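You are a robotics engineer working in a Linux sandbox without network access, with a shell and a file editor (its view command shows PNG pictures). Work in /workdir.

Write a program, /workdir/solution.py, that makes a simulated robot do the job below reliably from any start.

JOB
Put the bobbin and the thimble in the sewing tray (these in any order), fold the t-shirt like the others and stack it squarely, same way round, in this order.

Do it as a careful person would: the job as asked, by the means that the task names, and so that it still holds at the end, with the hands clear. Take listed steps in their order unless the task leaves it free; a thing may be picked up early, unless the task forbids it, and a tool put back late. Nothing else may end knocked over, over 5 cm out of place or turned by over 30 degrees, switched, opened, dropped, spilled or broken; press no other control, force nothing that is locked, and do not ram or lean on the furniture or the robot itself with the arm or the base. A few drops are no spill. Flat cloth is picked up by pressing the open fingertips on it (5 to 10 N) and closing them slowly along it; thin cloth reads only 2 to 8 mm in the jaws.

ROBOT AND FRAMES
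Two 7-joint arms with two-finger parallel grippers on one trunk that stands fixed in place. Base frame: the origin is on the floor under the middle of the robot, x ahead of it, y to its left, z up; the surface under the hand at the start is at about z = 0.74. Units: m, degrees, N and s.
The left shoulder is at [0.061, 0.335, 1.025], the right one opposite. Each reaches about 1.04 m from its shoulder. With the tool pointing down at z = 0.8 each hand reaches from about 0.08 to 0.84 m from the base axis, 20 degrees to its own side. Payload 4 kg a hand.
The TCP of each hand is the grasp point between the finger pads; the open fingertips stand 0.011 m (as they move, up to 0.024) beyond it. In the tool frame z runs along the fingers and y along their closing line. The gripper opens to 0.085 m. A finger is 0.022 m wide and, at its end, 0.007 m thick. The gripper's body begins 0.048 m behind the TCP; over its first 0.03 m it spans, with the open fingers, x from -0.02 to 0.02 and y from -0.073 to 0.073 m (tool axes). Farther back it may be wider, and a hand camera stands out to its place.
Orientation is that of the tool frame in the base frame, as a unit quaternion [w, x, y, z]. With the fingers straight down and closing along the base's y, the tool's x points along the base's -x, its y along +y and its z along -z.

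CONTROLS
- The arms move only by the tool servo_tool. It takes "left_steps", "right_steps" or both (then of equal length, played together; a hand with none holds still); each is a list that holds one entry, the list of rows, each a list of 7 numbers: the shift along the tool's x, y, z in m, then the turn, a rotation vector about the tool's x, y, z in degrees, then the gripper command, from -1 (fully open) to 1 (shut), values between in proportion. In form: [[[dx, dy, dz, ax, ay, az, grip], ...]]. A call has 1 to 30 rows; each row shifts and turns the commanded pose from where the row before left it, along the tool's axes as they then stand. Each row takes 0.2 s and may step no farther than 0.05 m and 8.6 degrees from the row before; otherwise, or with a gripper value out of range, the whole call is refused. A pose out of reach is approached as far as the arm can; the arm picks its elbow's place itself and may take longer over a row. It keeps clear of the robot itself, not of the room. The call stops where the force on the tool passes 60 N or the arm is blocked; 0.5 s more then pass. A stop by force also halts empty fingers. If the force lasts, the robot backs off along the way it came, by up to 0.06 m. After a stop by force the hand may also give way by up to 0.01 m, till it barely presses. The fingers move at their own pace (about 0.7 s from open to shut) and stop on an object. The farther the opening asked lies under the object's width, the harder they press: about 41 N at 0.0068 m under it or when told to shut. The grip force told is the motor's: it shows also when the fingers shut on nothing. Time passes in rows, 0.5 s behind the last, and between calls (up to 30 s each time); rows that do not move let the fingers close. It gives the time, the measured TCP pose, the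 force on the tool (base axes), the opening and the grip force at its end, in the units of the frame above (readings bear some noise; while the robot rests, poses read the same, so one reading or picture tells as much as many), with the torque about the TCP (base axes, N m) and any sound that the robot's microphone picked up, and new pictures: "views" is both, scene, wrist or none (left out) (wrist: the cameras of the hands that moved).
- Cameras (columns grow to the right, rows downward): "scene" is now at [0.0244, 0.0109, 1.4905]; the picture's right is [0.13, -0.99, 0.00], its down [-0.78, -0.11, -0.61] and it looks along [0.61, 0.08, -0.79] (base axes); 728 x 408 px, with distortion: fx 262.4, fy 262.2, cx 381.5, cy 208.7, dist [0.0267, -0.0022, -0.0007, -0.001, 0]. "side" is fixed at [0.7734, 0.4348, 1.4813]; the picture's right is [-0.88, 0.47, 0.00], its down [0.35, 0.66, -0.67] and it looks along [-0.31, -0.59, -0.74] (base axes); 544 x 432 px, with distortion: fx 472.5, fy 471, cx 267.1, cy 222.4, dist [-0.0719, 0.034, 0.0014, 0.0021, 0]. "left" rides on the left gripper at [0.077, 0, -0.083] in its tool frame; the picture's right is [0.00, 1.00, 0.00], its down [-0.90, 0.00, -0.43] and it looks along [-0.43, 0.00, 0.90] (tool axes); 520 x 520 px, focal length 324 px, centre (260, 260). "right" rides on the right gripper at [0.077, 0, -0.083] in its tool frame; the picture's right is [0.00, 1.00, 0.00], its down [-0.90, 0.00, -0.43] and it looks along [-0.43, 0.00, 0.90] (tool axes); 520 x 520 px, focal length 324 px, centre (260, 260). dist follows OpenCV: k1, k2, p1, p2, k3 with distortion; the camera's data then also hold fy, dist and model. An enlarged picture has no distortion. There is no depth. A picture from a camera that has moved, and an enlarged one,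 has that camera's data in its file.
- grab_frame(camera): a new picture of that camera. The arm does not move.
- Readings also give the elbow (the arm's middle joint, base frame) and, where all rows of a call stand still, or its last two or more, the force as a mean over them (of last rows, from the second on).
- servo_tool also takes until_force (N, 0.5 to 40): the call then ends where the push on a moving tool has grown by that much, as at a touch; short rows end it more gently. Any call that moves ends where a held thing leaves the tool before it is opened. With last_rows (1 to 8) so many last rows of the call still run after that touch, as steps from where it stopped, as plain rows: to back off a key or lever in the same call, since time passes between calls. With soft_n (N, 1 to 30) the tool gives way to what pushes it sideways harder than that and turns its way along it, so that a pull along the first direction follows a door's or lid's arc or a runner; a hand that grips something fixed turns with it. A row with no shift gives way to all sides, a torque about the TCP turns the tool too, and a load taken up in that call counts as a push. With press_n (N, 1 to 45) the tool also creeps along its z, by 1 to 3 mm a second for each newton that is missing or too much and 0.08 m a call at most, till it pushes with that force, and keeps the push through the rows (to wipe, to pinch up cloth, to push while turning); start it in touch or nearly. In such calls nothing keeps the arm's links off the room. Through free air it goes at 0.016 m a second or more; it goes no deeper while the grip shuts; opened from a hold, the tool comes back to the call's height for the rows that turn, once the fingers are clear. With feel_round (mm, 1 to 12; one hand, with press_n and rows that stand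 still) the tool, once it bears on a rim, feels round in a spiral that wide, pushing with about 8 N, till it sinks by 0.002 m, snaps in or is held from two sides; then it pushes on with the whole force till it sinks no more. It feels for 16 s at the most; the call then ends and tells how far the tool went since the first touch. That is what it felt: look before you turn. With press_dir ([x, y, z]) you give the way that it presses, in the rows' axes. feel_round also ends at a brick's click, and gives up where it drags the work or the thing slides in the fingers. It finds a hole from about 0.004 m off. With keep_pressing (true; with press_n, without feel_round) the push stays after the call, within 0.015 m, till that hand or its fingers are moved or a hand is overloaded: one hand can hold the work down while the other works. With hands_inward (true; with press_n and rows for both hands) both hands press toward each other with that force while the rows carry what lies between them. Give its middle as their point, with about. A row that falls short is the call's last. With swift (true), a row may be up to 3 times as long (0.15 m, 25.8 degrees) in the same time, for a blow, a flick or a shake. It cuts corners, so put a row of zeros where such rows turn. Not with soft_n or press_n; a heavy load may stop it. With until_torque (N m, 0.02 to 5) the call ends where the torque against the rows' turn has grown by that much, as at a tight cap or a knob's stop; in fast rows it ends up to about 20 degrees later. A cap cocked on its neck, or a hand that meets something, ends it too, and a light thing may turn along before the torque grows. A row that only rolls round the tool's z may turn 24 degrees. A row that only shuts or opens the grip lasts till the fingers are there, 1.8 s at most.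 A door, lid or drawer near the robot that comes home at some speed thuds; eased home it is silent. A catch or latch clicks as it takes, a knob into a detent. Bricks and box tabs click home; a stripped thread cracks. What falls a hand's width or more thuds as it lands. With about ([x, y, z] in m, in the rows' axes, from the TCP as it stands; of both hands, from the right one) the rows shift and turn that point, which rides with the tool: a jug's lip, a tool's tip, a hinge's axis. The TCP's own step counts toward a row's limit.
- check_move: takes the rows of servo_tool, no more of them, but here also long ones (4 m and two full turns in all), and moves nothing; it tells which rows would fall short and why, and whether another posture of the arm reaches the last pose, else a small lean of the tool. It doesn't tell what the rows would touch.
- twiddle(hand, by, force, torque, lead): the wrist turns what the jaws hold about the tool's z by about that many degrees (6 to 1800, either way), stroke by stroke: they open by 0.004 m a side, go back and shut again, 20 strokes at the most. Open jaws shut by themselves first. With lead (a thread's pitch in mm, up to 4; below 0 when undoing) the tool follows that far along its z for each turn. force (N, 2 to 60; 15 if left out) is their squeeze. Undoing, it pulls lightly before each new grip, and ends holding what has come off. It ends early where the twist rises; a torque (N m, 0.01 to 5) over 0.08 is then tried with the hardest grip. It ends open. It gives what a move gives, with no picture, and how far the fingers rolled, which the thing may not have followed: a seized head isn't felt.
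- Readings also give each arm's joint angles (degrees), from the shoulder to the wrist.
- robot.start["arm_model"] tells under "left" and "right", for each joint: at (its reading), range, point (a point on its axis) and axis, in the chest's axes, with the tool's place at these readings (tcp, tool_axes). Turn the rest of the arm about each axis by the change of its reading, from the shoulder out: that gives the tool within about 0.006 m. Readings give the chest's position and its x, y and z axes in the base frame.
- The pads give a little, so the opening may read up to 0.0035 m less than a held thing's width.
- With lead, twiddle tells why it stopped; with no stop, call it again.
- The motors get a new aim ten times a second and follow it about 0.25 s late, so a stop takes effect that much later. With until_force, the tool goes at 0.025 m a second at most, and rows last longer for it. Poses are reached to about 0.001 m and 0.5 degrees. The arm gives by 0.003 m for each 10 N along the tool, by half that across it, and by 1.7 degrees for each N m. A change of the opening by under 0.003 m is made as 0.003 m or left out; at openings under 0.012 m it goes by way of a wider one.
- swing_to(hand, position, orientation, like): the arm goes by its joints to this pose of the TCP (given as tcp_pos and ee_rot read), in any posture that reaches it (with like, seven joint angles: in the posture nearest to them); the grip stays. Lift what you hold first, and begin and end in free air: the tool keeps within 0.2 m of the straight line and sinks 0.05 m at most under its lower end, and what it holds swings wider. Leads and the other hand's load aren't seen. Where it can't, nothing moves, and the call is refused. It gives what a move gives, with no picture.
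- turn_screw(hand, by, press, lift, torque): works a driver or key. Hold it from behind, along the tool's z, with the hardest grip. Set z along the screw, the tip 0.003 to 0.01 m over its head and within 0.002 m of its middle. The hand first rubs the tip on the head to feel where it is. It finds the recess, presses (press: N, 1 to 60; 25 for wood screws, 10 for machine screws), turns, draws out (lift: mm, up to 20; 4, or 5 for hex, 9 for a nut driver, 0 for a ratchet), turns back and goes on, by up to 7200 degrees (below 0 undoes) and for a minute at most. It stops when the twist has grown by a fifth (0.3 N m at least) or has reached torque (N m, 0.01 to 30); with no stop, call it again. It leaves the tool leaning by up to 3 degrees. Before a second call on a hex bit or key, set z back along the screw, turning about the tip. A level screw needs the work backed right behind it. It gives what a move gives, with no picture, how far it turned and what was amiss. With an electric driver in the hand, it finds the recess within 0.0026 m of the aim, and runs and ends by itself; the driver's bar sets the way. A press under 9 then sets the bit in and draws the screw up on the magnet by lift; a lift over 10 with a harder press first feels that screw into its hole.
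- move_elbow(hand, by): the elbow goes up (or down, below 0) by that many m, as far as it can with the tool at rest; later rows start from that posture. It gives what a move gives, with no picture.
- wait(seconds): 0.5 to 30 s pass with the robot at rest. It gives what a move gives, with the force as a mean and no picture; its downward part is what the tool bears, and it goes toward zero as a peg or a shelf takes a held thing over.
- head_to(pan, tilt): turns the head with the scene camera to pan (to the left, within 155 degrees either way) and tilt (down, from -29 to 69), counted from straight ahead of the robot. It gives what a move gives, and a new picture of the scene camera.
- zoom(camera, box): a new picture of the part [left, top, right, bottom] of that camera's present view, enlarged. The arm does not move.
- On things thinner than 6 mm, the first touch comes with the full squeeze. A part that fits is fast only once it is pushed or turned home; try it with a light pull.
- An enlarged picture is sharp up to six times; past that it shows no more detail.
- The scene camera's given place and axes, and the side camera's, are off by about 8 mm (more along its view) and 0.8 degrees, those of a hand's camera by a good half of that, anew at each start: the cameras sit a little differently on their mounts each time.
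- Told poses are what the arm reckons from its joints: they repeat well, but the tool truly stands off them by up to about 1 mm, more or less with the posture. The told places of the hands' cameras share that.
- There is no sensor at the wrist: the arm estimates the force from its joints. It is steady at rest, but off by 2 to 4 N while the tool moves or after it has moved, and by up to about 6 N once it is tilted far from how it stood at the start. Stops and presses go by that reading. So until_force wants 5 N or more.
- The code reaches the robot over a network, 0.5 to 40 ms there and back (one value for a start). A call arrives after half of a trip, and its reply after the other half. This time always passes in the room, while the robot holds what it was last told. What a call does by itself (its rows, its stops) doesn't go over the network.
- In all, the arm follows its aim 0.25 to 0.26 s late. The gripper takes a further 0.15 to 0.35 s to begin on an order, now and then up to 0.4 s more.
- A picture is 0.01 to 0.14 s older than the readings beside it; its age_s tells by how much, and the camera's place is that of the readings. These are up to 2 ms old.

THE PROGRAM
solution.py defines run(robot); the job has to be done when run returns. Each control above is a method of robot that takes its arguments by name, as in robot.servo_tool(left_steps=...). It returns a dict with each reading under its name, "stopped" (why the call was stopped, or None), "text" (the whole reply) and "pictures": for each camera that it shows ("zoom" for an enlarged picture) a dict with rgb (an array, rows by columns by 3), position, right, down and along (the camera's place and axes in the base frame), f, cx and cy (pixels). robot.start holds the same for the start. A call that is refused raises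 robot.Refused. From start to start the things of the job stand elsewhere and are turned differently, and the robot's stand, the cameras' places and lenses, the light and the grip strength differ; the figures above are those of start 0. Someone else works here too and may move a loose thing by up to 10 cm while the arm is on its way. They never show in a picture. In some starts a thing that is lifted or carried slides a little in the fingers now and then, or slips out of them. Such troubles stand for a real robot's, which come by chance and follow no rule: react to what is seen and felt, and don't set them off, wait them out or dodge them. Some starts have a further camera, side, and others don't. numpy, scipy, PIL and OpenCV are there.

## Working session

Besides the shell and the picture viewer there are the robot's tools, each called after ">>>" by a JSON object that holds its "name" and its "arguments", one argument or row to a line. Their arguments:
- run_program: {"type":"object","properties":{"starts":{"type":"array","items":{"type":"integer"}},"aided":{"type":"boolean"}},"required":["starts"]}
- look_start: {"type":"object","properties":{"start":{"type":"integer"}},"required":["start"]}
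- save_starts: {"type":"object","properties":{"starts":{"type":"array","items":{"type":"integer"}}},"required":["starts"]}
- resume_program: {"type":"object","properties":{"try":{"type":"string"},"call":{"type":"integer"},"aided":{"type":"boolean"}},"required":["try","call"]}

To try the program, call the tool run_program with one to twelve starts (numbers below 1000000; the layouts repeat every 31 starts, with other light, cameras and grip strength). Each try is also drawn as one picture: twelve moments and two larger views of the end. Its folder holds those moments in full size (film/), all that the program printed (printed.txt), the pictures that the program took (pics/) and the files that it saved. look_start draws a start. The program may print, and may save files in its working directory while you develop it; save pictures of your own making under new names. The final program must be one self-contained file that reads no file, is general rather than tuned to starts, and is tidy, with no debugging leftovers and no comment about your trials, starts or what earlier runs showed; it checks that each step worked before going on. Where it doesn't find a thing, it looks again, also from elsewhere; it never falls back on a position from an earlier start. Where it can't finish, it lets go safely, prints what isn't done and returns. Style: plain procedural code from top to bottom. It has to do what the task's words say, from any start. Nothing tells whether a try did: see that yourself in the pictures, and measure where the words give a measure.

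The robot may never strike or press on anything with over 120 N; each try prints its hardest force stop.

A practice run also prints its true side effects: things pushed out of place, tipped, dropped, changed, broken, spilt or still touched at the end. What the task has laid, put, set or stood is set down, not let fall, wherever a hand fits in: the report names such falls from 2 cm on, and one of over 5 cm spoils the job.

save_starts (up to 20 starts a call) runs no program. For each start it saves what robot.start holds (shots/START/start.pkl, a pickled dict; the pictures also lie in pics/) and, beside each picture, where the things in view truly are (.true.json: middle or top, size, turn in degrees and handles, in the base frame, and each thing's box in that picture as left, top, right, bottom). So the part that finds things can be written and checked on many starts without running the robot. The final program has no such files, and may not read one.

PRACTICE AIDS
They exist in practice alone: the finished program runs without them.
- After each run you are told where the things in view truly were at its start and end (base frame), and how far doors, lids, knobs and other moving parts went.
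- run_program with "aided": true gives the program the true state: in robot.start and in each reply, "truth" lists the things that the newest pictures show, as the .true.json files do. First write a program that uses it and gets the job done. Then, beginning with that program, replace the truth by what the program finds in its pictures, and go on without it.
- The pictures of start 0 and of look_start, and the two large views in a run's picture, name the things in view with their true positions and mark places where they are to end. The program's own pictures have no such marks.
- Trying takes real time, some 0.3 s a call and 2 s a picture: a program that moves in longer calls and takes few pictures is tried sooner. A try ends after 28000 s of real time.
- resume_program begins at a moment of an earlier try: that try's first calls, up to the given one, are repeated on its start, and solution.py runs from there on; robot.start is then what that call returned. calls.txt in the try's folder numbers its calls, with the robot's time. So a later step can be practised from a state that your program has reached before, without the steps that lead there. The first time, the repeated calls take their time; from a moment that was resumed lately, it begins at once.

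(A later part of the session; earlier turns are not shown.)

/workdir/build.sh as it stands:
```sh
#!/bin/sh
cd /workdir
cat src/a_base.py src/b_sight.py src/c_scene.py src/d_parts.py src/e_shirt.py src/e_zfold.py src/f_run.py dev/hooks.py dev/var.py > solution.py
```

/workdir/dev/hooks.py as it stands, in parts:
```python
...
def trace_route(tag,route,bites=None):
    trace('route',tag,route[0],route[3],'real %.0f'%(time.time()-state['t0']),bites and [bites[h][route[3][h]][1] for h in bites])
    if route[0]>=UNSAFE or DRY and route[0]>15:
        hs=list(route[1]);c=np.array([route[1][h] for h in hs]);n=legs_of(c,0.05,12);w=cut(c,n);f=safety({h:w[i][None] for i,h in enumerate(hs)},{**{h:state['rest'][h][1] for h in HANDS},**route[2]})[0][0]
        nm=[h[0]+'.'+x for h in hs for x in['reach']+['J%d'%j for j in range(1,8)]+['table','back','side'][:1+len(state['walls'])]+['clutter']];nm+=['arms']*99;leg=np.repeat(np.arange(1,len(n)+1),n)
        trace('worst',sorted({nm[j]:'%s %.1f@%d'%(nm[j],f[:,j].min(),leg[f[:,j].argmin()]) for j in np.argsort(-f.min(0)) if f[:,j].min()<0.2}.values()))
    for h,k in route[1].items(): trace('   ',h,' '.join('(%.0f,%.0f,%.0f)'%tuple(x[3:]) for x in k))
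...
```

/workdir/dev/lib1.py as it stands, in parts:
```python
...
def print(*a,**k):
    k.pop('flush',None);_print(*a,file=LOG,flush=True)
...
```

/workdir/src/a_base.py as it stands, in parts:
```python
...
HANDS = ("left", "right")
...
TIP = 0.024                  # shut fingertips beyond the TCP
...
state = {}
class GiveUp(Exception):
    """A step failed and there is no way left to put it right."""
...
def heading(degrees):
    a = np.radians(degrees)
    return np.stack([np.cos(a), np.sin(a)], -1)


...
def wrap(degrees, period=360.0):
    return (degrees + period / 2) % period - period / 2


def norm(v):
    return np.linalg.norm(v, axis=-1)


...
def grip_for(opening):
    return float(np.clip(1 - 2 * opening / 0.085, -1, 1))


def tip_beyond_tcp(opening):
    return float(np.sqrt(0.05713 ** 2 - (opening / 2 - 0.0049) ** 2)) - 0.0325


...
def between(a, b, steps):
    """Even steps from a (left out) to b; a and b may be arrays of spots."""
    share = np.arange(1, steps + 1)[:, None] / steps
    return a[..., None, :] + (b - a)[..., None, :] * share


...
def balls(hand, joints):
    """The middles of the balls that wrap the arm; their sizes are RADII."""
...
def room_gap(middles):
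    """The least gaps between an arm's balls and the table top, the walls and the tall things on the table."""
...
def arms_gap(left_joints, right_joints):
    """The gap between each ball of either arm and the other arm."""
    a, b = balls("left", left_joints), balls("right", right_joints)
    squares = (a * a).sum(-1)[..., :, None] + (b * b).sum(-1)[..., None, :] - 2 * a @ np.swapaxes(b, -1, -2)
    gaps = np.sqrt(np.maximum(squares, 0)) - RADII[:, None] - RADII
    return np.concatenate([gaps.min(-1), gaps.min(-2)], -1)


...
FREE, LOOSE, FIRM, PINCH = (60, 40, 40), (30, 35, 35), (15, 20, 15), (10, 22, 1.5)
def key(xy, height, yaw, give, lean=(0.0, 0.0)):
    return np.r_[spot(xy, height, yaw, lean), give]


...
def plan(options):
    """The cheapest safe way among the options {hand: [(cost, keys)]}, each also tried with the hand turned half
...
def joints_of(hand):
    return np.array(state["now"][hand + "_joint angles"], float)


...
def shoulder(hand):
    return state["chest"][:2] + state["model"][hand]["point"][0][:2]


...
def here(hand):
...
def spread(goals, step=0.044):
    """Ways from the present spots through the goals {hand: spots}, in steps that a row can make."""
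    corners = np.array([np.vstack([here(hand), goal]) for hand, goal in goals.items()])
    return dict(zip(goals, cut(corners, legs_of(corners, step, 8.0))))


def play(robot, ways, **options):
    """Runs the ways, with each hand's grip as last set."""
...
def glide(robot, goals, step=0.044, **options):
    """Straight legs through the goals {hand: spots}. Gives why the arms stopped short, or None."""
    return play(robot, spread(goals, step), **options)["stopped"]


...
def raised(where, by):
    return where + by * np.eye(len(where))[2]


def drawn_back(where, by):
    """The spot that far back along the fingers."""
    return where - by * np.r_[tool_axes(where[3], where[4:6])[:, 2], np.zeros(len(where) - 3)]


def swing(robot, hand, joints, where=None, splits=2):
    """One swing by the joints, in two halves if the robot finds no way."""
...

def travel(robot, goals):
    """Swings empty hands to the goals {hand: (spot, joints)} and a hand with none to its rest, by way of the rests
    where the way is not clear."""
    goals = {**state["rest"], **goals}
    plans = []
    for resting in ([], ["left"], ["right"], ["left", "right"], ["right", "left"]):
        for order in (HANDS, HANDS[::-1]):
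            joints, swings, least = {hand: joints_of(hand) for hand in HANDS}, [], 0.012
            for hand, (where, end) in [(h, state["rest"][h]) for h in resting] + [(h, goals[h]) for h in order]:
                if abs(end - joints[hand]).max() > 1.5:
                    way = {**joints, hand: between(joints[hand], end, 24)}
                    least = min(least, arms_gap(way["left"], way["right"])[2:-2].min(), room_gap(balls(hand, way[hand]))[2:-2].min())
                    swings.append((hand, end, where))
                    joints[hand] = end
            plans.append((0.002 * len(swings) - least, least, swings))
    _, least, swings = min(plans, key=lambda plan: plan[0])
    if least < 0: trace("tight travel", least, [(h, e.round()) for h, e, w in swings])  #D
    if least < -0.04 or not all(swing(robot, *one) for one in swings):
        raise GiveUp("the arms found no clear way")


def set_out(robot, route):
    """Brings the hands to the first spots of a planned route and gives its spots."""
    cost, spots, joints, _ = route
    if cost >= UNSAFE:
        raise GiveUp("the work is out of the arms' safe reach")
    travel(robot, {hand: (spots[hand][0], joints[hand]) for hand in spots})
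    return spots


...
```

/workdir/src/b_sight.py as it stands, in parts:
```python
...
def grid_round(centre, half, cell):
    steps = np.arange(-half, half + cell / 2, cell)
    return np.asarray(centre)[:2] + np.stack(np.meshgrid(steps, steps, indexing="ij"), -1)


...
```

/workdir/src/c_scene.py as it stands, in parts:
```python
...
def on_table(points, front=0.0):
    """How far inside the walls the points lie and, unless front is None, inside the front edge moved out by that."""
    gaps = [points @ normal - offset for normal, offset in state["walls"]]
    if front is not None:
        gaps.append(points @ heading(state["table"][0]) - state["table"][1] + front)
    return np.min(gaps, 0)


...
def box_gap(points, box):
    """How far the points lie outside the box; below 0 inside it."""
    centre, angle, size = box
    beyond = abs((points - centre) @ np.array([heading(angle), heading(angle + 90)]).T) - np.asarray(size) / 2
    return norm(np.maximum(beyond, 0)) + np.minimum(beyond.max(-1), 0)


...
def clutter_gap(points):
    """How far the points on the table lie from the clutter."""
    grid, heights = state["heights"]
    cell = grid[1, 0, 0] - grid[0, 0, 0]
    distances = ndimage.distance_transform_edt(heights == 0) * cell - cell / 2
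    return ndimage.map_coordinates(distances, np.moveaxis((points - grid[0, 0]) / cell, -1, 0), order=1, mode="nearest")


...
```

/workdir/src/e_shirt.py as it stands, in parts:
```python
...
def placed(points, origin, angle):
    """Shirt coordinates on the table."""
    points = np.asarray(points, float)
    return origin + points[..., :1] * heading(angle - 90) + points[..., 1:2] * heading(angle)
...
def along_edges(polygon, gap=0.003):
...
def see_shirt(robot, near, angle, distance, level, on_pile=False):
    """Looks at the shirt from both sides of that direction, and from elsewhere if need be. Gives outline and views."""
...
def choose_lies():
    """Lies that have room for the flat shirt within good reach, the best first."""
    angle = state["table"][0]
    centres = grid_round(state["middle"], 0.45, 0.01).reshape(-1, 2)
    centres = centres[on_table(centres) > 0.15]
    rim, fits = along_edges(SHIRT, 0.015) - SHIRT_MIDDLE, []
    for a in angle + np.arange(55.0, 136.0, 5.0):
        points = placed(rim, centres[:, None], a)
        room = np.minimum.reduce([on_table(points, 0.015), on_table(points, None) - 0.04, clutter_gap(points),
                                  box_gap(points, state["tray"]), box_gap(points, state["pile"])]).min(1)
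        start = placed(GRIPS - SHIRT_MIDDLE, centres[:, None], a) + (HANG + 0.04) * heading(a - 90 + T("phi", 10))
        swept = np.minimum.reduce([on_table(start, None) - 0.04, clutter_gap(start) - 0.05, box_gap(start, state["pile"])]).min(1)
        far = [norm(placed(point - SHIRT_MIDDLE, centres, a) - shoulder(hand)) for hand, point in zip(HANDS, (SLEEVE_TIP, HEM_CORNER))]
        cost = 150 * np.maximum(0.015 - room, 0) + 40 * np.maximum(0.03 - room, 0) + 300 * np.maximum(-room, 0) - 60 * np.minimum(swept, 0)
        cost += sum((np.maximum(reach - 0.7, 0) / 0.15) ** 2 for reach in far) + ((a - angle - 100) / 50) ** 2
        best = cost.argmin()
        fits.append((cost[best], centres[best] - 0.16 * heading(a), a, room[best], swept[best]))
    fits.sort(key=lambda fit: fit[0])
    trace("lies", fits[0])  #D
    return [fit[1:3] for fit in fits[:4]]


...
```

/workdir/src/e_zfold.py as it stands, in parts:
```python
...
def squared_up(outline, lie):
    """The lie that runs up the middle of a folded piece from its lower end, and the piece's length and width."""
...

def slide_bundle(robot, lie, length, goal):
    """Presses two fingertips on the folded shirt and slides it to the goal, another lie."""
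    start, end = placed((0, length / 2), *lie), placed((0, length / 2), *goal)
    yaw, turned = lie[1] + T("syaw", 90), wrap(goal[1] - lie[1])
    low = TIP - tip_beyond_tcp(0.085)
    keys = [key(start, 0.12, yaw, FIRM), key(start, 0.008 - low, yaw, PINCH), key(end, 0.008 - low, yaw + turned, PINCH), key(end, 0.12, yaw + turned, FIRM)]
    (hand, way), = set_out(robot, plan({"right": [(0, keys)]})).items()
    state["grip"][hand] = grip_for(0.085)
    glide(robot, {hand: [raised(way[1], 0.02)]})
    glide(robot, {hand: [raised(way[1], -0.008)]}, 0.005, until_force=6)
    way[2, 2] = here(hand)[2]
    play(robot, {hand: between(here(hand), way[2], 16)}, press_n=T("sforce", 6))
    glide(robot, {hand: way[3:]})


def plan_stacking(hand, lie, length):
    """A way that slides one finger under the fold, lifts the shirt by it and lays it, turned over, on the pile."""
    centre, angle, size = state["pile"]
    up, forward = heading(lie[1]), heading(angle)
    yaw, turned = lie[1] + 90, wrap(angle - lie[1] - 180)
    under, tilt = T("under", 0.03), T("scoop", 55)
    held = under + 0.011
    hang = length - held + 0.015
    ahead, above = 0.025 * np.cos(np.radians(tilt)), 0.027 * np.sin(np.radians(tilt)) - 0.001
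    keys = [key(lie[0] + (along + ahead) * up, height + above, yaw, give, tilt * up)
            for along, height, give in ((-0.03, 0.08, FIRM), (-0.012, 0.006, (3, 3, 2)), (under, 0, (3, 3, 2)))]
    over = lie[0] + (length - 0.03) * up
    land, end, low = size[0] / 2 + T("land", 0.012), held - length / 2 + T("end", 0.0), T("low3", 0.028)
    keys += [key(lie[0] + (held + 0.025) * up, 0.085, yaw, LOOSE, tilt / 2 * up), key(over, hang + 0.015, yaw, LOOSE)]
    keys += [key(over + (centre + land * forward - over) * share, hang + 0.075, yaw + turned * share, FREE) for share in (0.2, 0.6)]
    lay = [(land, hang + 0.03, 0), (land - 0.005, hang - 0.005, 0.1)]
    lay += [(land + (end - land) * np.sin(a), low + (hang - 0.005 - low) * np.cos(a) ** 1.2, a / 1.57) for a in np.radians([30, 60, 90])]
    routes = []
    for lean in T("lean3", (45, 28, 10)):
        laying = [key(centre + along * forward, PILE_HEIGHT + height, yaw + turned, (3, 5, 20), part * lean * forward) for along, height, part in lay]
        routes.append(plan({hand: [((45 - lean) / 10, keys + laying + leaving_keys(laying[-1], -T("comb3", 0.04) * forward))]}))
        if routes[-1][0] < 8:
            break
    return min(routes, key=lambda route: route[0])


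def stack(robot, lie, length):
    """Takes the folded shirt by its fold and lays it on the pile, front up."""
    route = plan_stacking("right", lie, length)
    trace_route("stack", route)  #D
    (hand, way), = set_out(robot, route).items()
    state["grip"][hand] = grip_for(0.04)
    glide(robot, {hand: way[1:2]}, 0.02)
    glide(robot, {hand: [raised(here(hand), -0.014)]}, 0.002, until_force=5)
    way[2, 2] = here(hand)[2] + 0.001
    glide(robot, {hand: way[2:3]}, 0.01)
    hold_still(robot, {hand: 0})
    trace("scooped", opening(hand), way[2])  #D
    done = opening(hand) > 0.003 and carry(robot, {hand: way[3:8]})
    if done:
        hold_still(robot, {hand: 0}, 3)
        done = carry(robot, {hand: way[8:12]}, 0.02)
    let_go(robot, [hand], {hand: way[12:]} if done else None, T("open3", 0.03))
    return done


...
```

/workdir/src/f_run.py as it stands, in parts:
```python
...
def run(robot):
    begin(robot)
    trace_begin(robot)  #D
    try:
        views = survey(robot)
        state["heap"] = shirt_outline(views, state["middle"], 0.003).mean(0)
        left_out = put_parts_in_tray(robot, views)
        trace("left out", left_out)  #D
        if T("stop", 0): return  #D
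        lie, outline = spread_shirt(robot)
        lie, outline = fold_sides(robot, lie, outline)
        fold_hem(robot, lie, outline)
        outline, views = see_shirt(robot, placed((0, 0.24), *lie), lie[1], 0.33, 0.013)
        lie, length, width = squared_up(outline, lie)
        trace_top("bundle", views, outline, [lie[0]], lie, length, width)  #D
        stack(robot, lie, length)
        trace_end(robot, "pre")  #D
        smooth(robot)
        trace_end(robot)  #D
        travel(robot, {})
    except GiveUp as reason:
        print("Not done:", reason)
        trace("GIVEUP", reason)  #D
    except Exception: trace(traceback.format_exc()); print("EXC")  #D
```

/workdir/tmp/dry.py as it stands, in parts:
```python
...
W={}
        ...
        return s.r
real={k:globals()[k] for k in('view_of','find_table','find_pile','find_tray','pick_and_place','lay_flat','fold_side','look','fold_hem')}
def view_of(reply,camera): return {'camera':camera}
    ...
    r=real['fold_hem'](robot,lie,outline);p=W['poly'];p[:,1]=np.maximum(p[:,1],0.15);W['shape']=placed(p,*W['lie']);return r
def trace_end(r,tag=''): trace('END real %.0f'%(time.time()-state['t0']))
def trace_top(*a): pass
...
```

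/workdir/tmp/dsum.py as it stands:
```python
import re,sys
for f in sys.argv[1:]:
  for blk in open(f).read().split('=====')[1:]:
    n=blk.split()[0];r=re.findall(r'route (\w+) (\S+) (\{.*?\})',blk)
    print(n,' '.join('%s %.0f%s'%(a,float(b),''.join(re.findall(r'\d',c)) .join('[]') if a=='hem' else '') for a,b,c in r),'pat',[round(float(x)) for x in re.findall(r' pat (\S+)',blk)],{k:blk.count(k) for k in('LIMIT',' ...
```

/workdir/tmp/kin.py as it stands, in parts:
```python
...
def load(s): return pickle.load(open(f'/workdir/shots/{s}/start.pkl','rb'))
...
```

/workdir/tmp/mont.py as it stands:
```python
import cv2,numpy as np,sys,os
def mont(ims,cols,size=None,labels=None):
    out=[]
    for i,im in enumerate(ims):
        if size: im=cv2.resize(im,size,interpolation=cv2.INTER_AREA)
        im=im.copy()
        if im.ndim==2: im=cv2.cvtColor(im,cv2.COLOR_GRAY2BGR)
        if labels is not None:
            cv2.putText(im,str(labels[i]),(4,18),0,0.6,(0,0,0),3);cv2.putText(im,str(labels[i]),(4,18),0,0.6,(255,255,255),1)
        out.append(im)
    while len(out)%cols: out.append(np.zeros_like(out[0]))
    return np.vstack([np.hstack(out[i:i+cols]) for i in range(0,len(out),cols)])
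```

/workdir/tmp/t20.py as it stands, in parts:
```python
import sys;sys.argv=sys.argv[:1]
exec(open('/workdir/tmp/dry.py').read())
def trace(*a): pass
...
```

>>> {"name": "resume_program", "arguments": {
  "try": "021_start179",
  "call": 135,
  "aided": true
}}

```text
start 179: the program ran to its end; ended at 420 s after 30 calls; force stops 0; side effects: none; picture: runs/027_start179/film.png
truly, at the start (base frame, m): bobbin middle [0.526, -0.02, 0.759], turned 74.0 degrees; tee tray top [0.482, 0.09, 0.744], turned 0.0 degrees; thimble middle [0.277, -0.133, 0.751], turned -174.0 degrees; baby t-shirt middle [0.555, -0.17, 0.763], its own corners (two of the hem, then the upper outer ends) [[0.618, -0.208, 0.775], [0.469, -0.237, 0.742], [0.524, -0.078, 0.741], [0.634, -0.188, 0.767]], the middle of its top edge [0.628, -0.203, 0.742], 25% lying open; sewing tray middle [0.482, 0.09, 0.754], turned 0.0 degrees; reel divider middle [0.443, 0.24, 0.771], turned 0.0 degrees; end cheek middle [0.405, 0.225, 0.771], turned 0.0 degrees; reel divider middle [0.481, 0.24, 0.771], turned 0.0 degrees; end cheek middle [0.519, 0.225, 0.771], turned 0.0 degrees; reel divider middle [0.367, 0.24, 0.771], turned 0.0 degrees; reel divider middle [0.557, 0.24, 0.771], turned 0.0 degrees; upright holder middle [0.462, 0.24, 0.747], turned 0.0 degrees; folded baby t-shirt middle [0.621, -0.421, 0.77], turned -85.0 degrees; folded baby t-shirt middle [0.631, -0.414, 0.75], turned -88.0 degrees
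truly, at the end (base frame, m): bobbin middle [0.51, 0.089, 0.763], turned 102.0 degrees; tee tray top [0.482, 0.09, 0.744], turned 0.0 degrees; thimble middle [0.456, 0.09, 0.755], turned -116.0 degrees; baby t-shirt middle [0.455, -0.126, 0.752], its own corners (two of the hem, then the upper outer ends) [[0.46, -0.038, 0.745], [0.415, -0.056, 0.745], [0.484, -0.122, 0.75], [0.426, -0.117, 0.755]], the middle of its top edge [0.443, -0.043, 0.742], 27% lying open; reel rod middle [0.4, 0.428, 0.764], turned -180.0 degrees; guide bar middle [0.336, 0.425, 0.764], turned -180.0 degrees; rod knob middle [0.368, 0.425, 0.759], turned -180.0 degrees; sewing tray middle [0.482, 0.09, 0.754], turned 0.0 degrees; rod holder middle [0.367, 0.425, 0.752], turned -90.0 degrees; dispenser board middle [0.531, 0.425, 0.75], turned -90.0 degrees; reel divider middle [0.367, 0.24, 0.771], turned 0.0 degrees; reel divider middle [0.443, 0.24, 0.771], turned 0.0 degrees; end cheek middle [0.405, 0.225, 0.771], turned 0.0 degrees; reel divider middle [0.481, 0.24, 0.771], turned 0.0 degrees; upright holder middle [0.462, 0.24, 0.747], turned 0.0 degrees; end cheek middle [0.519, 0.225, 0.771], turned 0.0 degrees
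EXC
```

```bash
cd /workdir; grep -hv "carry None\|^[0-9]*     " runs/027*/log.txt | cut -c1-220 ; python3 tmp/x.py 027 'bundle_1,bundle_2,bundle_3,bundleH_3,pre,preH,end,endH' 330 4
```

```text
355 TUNE {'lean3': (10,)}
364 bundle ([ 0.504 -0.163] 103.3) 0.164 0.1542 top 0.778
379 goal ([ 0.547 -0.177] 138.3)
390 bundle ([ 0.545 -0.175] 137.3) 0.1646 0.1548 top 0.775
403 goal ([ 0.465 -0.201] 97.29)
420 bundle ([ 0.467 -0.203] 97.98) 0.1664 0.1541 top 0.775
420 route stack 1028 {'right': 0} real 89 None
420 worst (r.side -0.6@1)
420 Traceback (most recent call last):
  File "solution.py", line 1570, in run
    stack(robot, lie, length)
    ~~~~~^^^^^^^^^^^^^^^^^^^^
  File "solution.py", line 1410, in stack
    (hand, way), = set_out(robot, route).items()
  File "solution.py", line 427, in set_out
    raise GiveUp("the work is out of the arms' safe reach")
<run_path>.GiveUp: the work is out of the arms' safe reach
```

View /workdir/tmp/a.png

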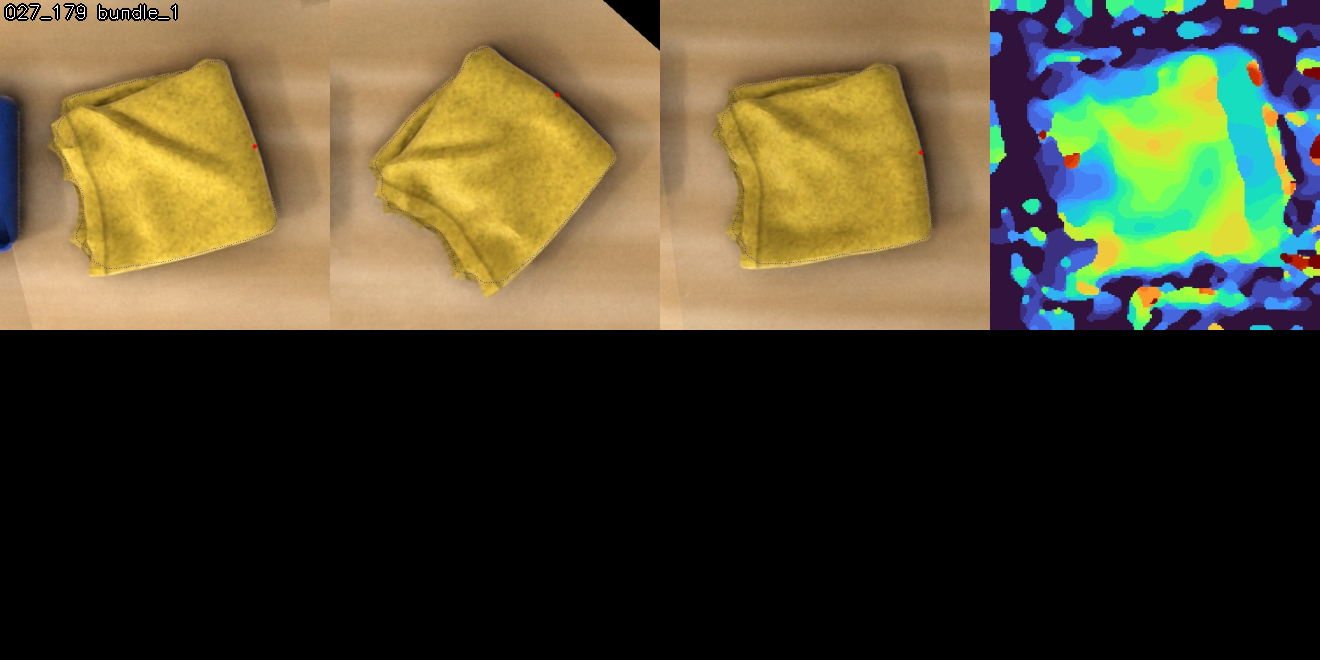

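```bash
cd /workdir && python3 - <<'E'
s=open('src/e_zfold.py').read()
a=s.index('def slide_bundle(');b=s.index('def plan_stacking(')
s=s[:a]+'''def free_room(points):
    """How far the points lie inside the free part of the table."""
    return np.minimum.reduce([on_table(points, 0.015), on_table(points, None) - 0.04, clutter_gap(points),
                              box_gap(points, state["tray"]), box_gap(points, state["pile"])])


def slide(robot, start, end, turned, level=0.0):
    """Presses two fingertips on the folded shirt at start and slides it to end, turning it on the way."""
    low = level + 0.008 + tip_beyond_tcp(0.07) - TIP
    options = [(0, [key(start, low + 0.12, yaw, FIRM), key(start, low, yaw, PINCH),
                    key(end, low, yaw + turned, PINCH), key(end, low + 0.12, yaw + turned, FIRM)]) for yaw in (0, 60, 120)]
    (hand, way), = set_out(robot, plan({"right": options})).items()
    state["grip"][hand] = grip_for(0.07)
    glide(robot, {hand: [raised(way[1], 0.02)]})
    glide(robot, {hand: [raised(way[1], -0.01)]}, 0.005, until_force=6)
    way[2, 2] = here(hand)[2]
    play(robot, spread({hand: between(here(hand), way[2], 16)}), press_n=6)
    glide(robot, {hand: way[3:]})


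def better_lies(lie, length):
    """Lies to which the folded shirt can be slid and where the right hand has room to come in low, the best first."""
    start = placed((0, length / 2), *lie)
    centres = grid_round(start, 0.22, 0.01).reshape(-1, 2)
    rim, fits = along_edges(np.array([(1, 1), (-1, 1), (-1, -1), (1, -1)]) * [0.08, length / 2], 0.02), []
    for angle in state["table"][0] + np.arange(50, 135, 8.0):
        turned = wrap(angle - lie[1])
        rooms = [free_room(placed(rim, (start + (centres - start) * share)[:, None], lie[1] + turned * share)).min(1) for share in (0.33, 0.66, 1)]
        wrists = centres - (length / 2 + 0.27) * heading(angle)
        reach = norm(wrists - shoulder("right"))
        lacks = [0.008 - np.min(rooms, 0), 0.1 - on_table(wrists, None), reach - 0.66, 0.36 - reach, 0.04 - box_gap(centres - 0.16 * heading(angle), state["pile"])]
        cost = 200 * np.maximum(lacks, 0).sum(0) + norm(centres - start) / 0.1 + abs(turned) / 40
        fits.append((cost.min(), centres[cost.argmin()] - length / 2 * heading(angle), angle))
    return [fit[1:] for fit in sorted(fits, key=lambda fit: fit[0])[:3]]


def see_bundle(robot, lie):
    """Gives the lie of the folded shirt, from its fold to its collar, and its length and width."""
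    outline, views = see_shirt(robot, placed((0, 0.085), *lie), lie[1], 0.33, 0.013)
    lie, length, width = squared_up(outline, lie)
    trace_top("bundle", views, outline, [lie[0]], lie, length, width)  #D
    return lie, length, width


'''+s[b:]
s=s.replace('''    keys = [key(lie[0] + (along + ahead) * up, height + above, yaw, give, tilt * up)
            for along, height, give in ((-0.03, 0.08, FIRM), (-0.012, 0.006, (3, 3, 2)), (under, 0, (3, 3, 2)))]''','''    keys = [key(lie[0] + (along + ahead) * up, height + above, yaw, give, part * tilt * up)
            for along, height, give, part in ((-0.012, 0.08, FIRM, 0.8), (-0.012, 0.006, (1, 2, 2), 1), (under, 0, (1, 2, 2), 1))]''')
s=s.replace('''    route = plan_stacking("right", lie, length)
''','''    route = plan_stacking("right", lie, length)
    if route[0] > 12:
        trace_route("stack0", route)  #D
        cost, goal = min(((plan_stacking("right", goal, length)[0], goal) for goal in better_lies(lie, length)), key=lambda option: option[0])
        trace("goal", cost, goal)  #D
        if cost < route[0] - 4:
            slide(robot, placed((0, length / 2), *lie), placed((0, length / 2), *goal), wrap(goal[1] - lie[1]))
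            lie, length, _ = see_bundle(robot, goal)
            route = plan_stacking("right", lie, length)
''')
open('src/e_zfold.py','w').write(s)
s=open('src/f_run.py').read()
s=s.replace('''        outline, views = see_shirt(robot, placed((0, 0.24), *lie), lie[1], 0.33, 0.013)
        lie, length, width = squared_up(outline, lie)
        trace_top("bundle", views, outline, [lie[0]], lie, length, width)  #D
''','''        lie, length, width = see_bundle(robot, (placed((0, 0.15), *lie), lie[1]))
''')
open('src/f_run.py','w').write(s)
s=open('src/e_shirt.py').read()
s=s.replace('''        room = np.minimum.reduce([on_table(points, 0.015), on_table(points, None) - 0.04, clutter_gap(points),
                                  box_gap(points, state["tray"]), box_gap(points, state["pile"])]).min(1)
''','''        room = free_room(points).min(1)
''')
open('src/e_shirt.py','w').write(s)
s=open('src/a_base.py').read()
a=s.index('def travel');b=s.index('def set_out')
s=s[:a]+'''def travel(robot, goals):
    """Swings empty hands to the goals {hand: (spot, joints)} and a hand with none to its rest, by way of the rests
    where the way is not clear. A swing keeps clear of the other arm by itself, but not of the room."""
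    goals = {**state["rest"], **goals}
    for attempt in range(3):
        plans = []
        for resting in ([], ["left"], ["right"], ["left", "right"], ["right", "left"])[3 * min(attempt, 1):]:
            for order in (HANDS, HANDS[::-1]):
                joints, swings, room, apart = {hand: joints_of(hand) for hand in HANDS}, [], 0.012, 0.012
                for hand, (where, end) in [(h, state["rest"][h]) for h in resting] + [(h, goals[h]) for h in order]:
                    if abs(end - joints[hand]).max() > 1.5:
                        way = {**joints, hand: between(joints[hand], end, 24)}
                        room = min(room, room_gap(balls(hand, way[hand]))[2:-2].min())
                        apart = min(apart, arms_gap(way["left"], way["right"])[2:-2].min())
                        swings.append((hand, end, where))
                        joints[hand] = end
                plans.append((0.002 * len(swings) - 3 * room - apart, room, apart, swings))
        _, room, apart, swings = min(plans, key=lambda plan: plan[0])
        if min(room, apart) < 0: trace("tight travel", room, apart, [(h, e.round()) for h, e, w in swings])  #D
        if room > -0.03 and all(swing(robot, *one) for one in swings):
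            return
        for hand in HANDS:
            glide(robot, {hand: [drawn_back(here(hand), 0.04)]})
    raise GiveUp("the arms found no clear way")


'''+s[b:]
open('src/a_base.py','w').write(s)
s=open('tmp/dry.py').read()
s=s.replace("'fold_hem')","'fold_hem','slide')").replace("def trace_end(r,","""def slide(robot,a,b,t,*k):
    real['slide'](robot,a,b,t,*k);W['shape']=placed(W['shape']-a,b,t+90)
def trace_end(r,""")
open('tmp/dry.py','w').write(s)
E
cat > dry.sh <<'E'
cd /workdir; ./build.sh; python3 tmp/dry.py 24 10 6 8 28 12 23 16 22 4 9 27 30 14 15 > tmp/d1.txt 2>&1 &
python3 tmp/dry.py 0 1 2 3 5 7 11 13 17 18 19 20 21 25 26 29 > tmp/d2.txt 2>&1; wait
E
sh dry.sh; python3 tmp/dsum.py tmp/d1.txt tmp/d2.txt | cut -d' ' -f1,8- ; cat tmp/d1.txt tmp/d2.txt | grep -A1 "=====\|route stack \|tight.*-0.0[4-9]\|LIMIT" | grep "=====\|worst\|tight\|LIMIT" | cut -c1-160 | grep -B1 -v "=====" | grep -v "^--" | head -50
```

```text
24 hem 6[01] stack 5 pat [0] {'tight': 1}
10 hem 7[10] stack 8 pat [0] {}
6 hem 15[20] stack 5 pat [0] {}
8 hem 13[00] stack 3 pat [0] {}
28 hem 4[10] stack0 1019 stack 3 pat [0] {}
12 hem 13[00] stack 3 pat [0] {'ARMSGAP': 4}
23 hem 25[20] stack0 1223 stack 1 pat [0] {}
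16 hem 25[20] stack0 1094 stack 3 pat [0] {}
22 hem 21[20] stack0 1077 stack 4 pat [0] {'LIMIT': 6, 'tight': 2}
4 side 8 hem 37[10] stack 4 pat [0] {}
9 hem 9[01] stack 4 pat [0] {}
27 hem 9[00] stack 9 pat [0] {'tight': 2}
30 side 12 hem 21[10] stack 4 pat [0] {'tight': 1}
14 lay 1057 pat [] {'NOLOOK': 1, 'GIVEUP': 1}
15 hem 18[20] stack0 1040 stack 2 pat [0] {'tight': 1}
0 hem 12[00] stack 4 pat [0] {}
1 hem 14[20] stack0 1037 stack 5 pat [0] {'tight': 2}
2 hem 5[00] stack0 1027 stack 8 pat [0] {'ARMSGAP': 1, 'tight': 1}
3 hem 5[00] stack0 23 stack 5 pat [0] {'tight': 1}
5 hem 4[10] stack0 1054 stack 9 pat [0] {}
7 hem 18[20] stack0 1131 stack 3 pat [0] {'tight': 2}
11 hem 19[00] stack0 14 stack 2 pat [0] {'tight': 1}
13 hem 9[00] stack0 21 stack 11 pat [0] {}
17 hem 10[20] stack 5 pat [0] {'ARMSGAP': 1, 'tight': 2}
18 hem 13[00] stack0 1129 stack 6 pat [0] {'tight': 1}
19 hem 4[10] stack0 1023 stack 6 pat [0] {'tight': 1}
20 3}
21 hem 18[00] stack 8 pat [0] {'tight': 1}
25 side 13 hem 21[20] stack0 1197 stack 5 pat [0] {'tight': 2}
26 hem 17[20] stack0 1014 stack 5 pat [0] {'tight': 2}
29 hem 13[00] stack0 13 stack 3 pat [0] {'tight': 1}
===== 22
   LIMIT right [ 13.  87.  12.   0.   7.  83. -63.]
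   LIMIT right [ 13.  87.  12.   0.   7.  83. -63.]
   LIMIT right [ 13.  87.  12.   0.   7.  83. -63.]
   LIMIT right [ -4. 125. -14. -79. -23. 105. -47.]
   LIMIT right [ -4. 125. -14. -79. -23. 105. -47.]
   LIMIT right [ -6. 115. -15. -82. -25. 118. -51.]
===== 1
140 tight travel 0.012 -0.05208 ((right [ -6.   5.  -0. 101.   0.  73.   0.]) (left [ 34.  71.  -8.  27. -16.  57.  16.]) (right [16. 63. -0. 30.  3. 72. 44.]))
```

```bash
cd /workdir && python3 tmp/dsum.py tmp/d2.txt | grep "^20"; grep -A40 "===== 22" tmp/d1.txt | grep -B4 -m1 LIMIT | cut -c1-220; grep -A30 "===== 14" tmp/d1.txt | grep -v "^[0-9]* *\(part\|hover\|grip\|set\|carry\)" | cut -c1-250 | head -12; ls shots/14/pics
```

```text
20  pat [] {'GIVEUP': 1, 'tight': 3}
118 route side 6.836 {'left': 1, 'right': 1} real 12 (-262.4 40)
118     left (8,14,-5) (8,15,2) (8,12,-4) (8,11,-4) (8,13,-1) (8,13,6) (8,28,21) (8,37,26) (8,37,25) (8,40,25)
118     right (-232,21,1) (-231,20,-0) (-230,13,-2) (-230,14,-16) (-230,12,-1) (-229,7,12) (-230,25,24) (-230,33,27) (-230,31,25) (-229,33,29)
124 pinch left [ 0.766 -0.027  0.747  7.605 14.56   1.886] 0.011 0.1
   LIMIT right [ 13.  87.  12.   0.   7.  83. -63.]
===== 14
table (np.float64(45.652044020746864), np.float64(0.483064375855388), np.float64(-0.4950864022459344))
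0 TUNE {}
   NOLOOK [0.607 0.809] (0.44, np.float64(45.652044020746864), array([13.98 , 14.302]), 'right') {}
49 left out ()
49 lies (2.805 [0.549 0.297] 115.7 0.015 0.08051)
55 route lay 1089 {'left': 0, 'right': 0} real 17 None
55 worst (r.J6 -0.5@6 r.reach -2.9@6)
55     left (32,1,18) (32,11,7) (31,3,7) (31,1,7) (41,-1,4) (54,3,3) (54,14,10) (54,10,7) (52,1,0) (52,-1,-2) (53,-5,-4) (53,-4,-3) (53,-1,-1)
55     right (-5,22,19) (-4,22,19) (0,26,19) (21,34,14) (10,25,16) (28,32,42) (20,55,67) (23,55,65) (28,14,28) (19,-0,1) (17,-0,0) (16,0,0) (16,1,2)
55 route lay 1063 {'left': 0, 'right': 0} real 24 None
55 worst (r.J6 -0.1@6 r.reach -2.1@6)
000_left.json
000_left.png
000_left.true.json
000_right.json
000_right.png
000_right.true.json
000_scene.json
000_scene.png
000_scene.true.json
000_side.json
000_side.png
000_side.true.json
```

```bash
cd /workdir && cat > dev/var.py <<'E'
def variant(v,known):
    t={}
    t.update([{},{'sidepat':3},{'sidepat':1,'comb':0.04,'combup':0.006}][v%3])
    t.update([{},{'low3':0.04,'open3':0.05}][v//3%2])
    return t
E
./build.sh; python3 - <<'E'
import sys;sys.path.insert(0,'tmp')
import kin
print([(n,int(round(kin.load(n)['pictures']['scene']['f']*10))%6) for n in range(31)])
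E
```

```text
[(0, 2), (1, 0), (2, 1), (3, 4), (4, 2), (5, 5), (6, 4), (7, 5), (8, 5), (9, 5), (10, 3), (11, 5), (12, 2), (13, 2), (14, 1), (15, 1), (16, 0), (17, 1), (18, 4), (19, 4), (20, 4), (21, 0), (22, 3), (23, 4), (24, 0), (25, 2), (26, 4), (27, 4), (28, 4), (29, 3), (30, 2)]
```

```bash
cd /workdir && grep -A14 "===== 20" tmp/d2.txt | cut -c1-220
```

```text
===== 20
0 TUNE {}
0 tight travel -0.03009 0.012 ((left [ 37.   5.  -0.  99.   7.  67. -40.]) (right [-21.   5.  -0. 101.   0.  73.   0.]))
1 tight travel -0.03264 0.012 ((left [-21.   5.  -0. 101.   0.  73.   0.]) (right [-21.   5.  -0. 101.   0.  73.   0.]) (left [ 37.   5.  -0.  99.   7.  67. -40.]))
3 tight travel -0.03507 0.012 ((left [-21.   5.  -0. 101.   0.  73.   0.]) (right [-21.   5.  -0. 101.   0.  73.   0.]) (left [ 37.   5.  -0.  99.   7.  67. -40.]))
Not done: the arms found no clear way
4 GIVEUP the arms found no clear way
===== 21
0 TUNE {}
0 tight travel -0.01787 0.012 ((left [ 41.   8.   0.  96.   8.  68. -43.]) (right [-21.   5.  -0. 101.   0.  73.   0.]))
28 hover bobbin left [ 0.373 -0.018] [ 0.373 -0.018]
30 grip bobbin 0.03 True
35 set [  0.455   0.09    0.751 180.      0.     -0.   ] None
42 hover thimble left [ 0.292 -0.212] [ 0.292 -0.212]
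45 grip thimble 0.02 True
```

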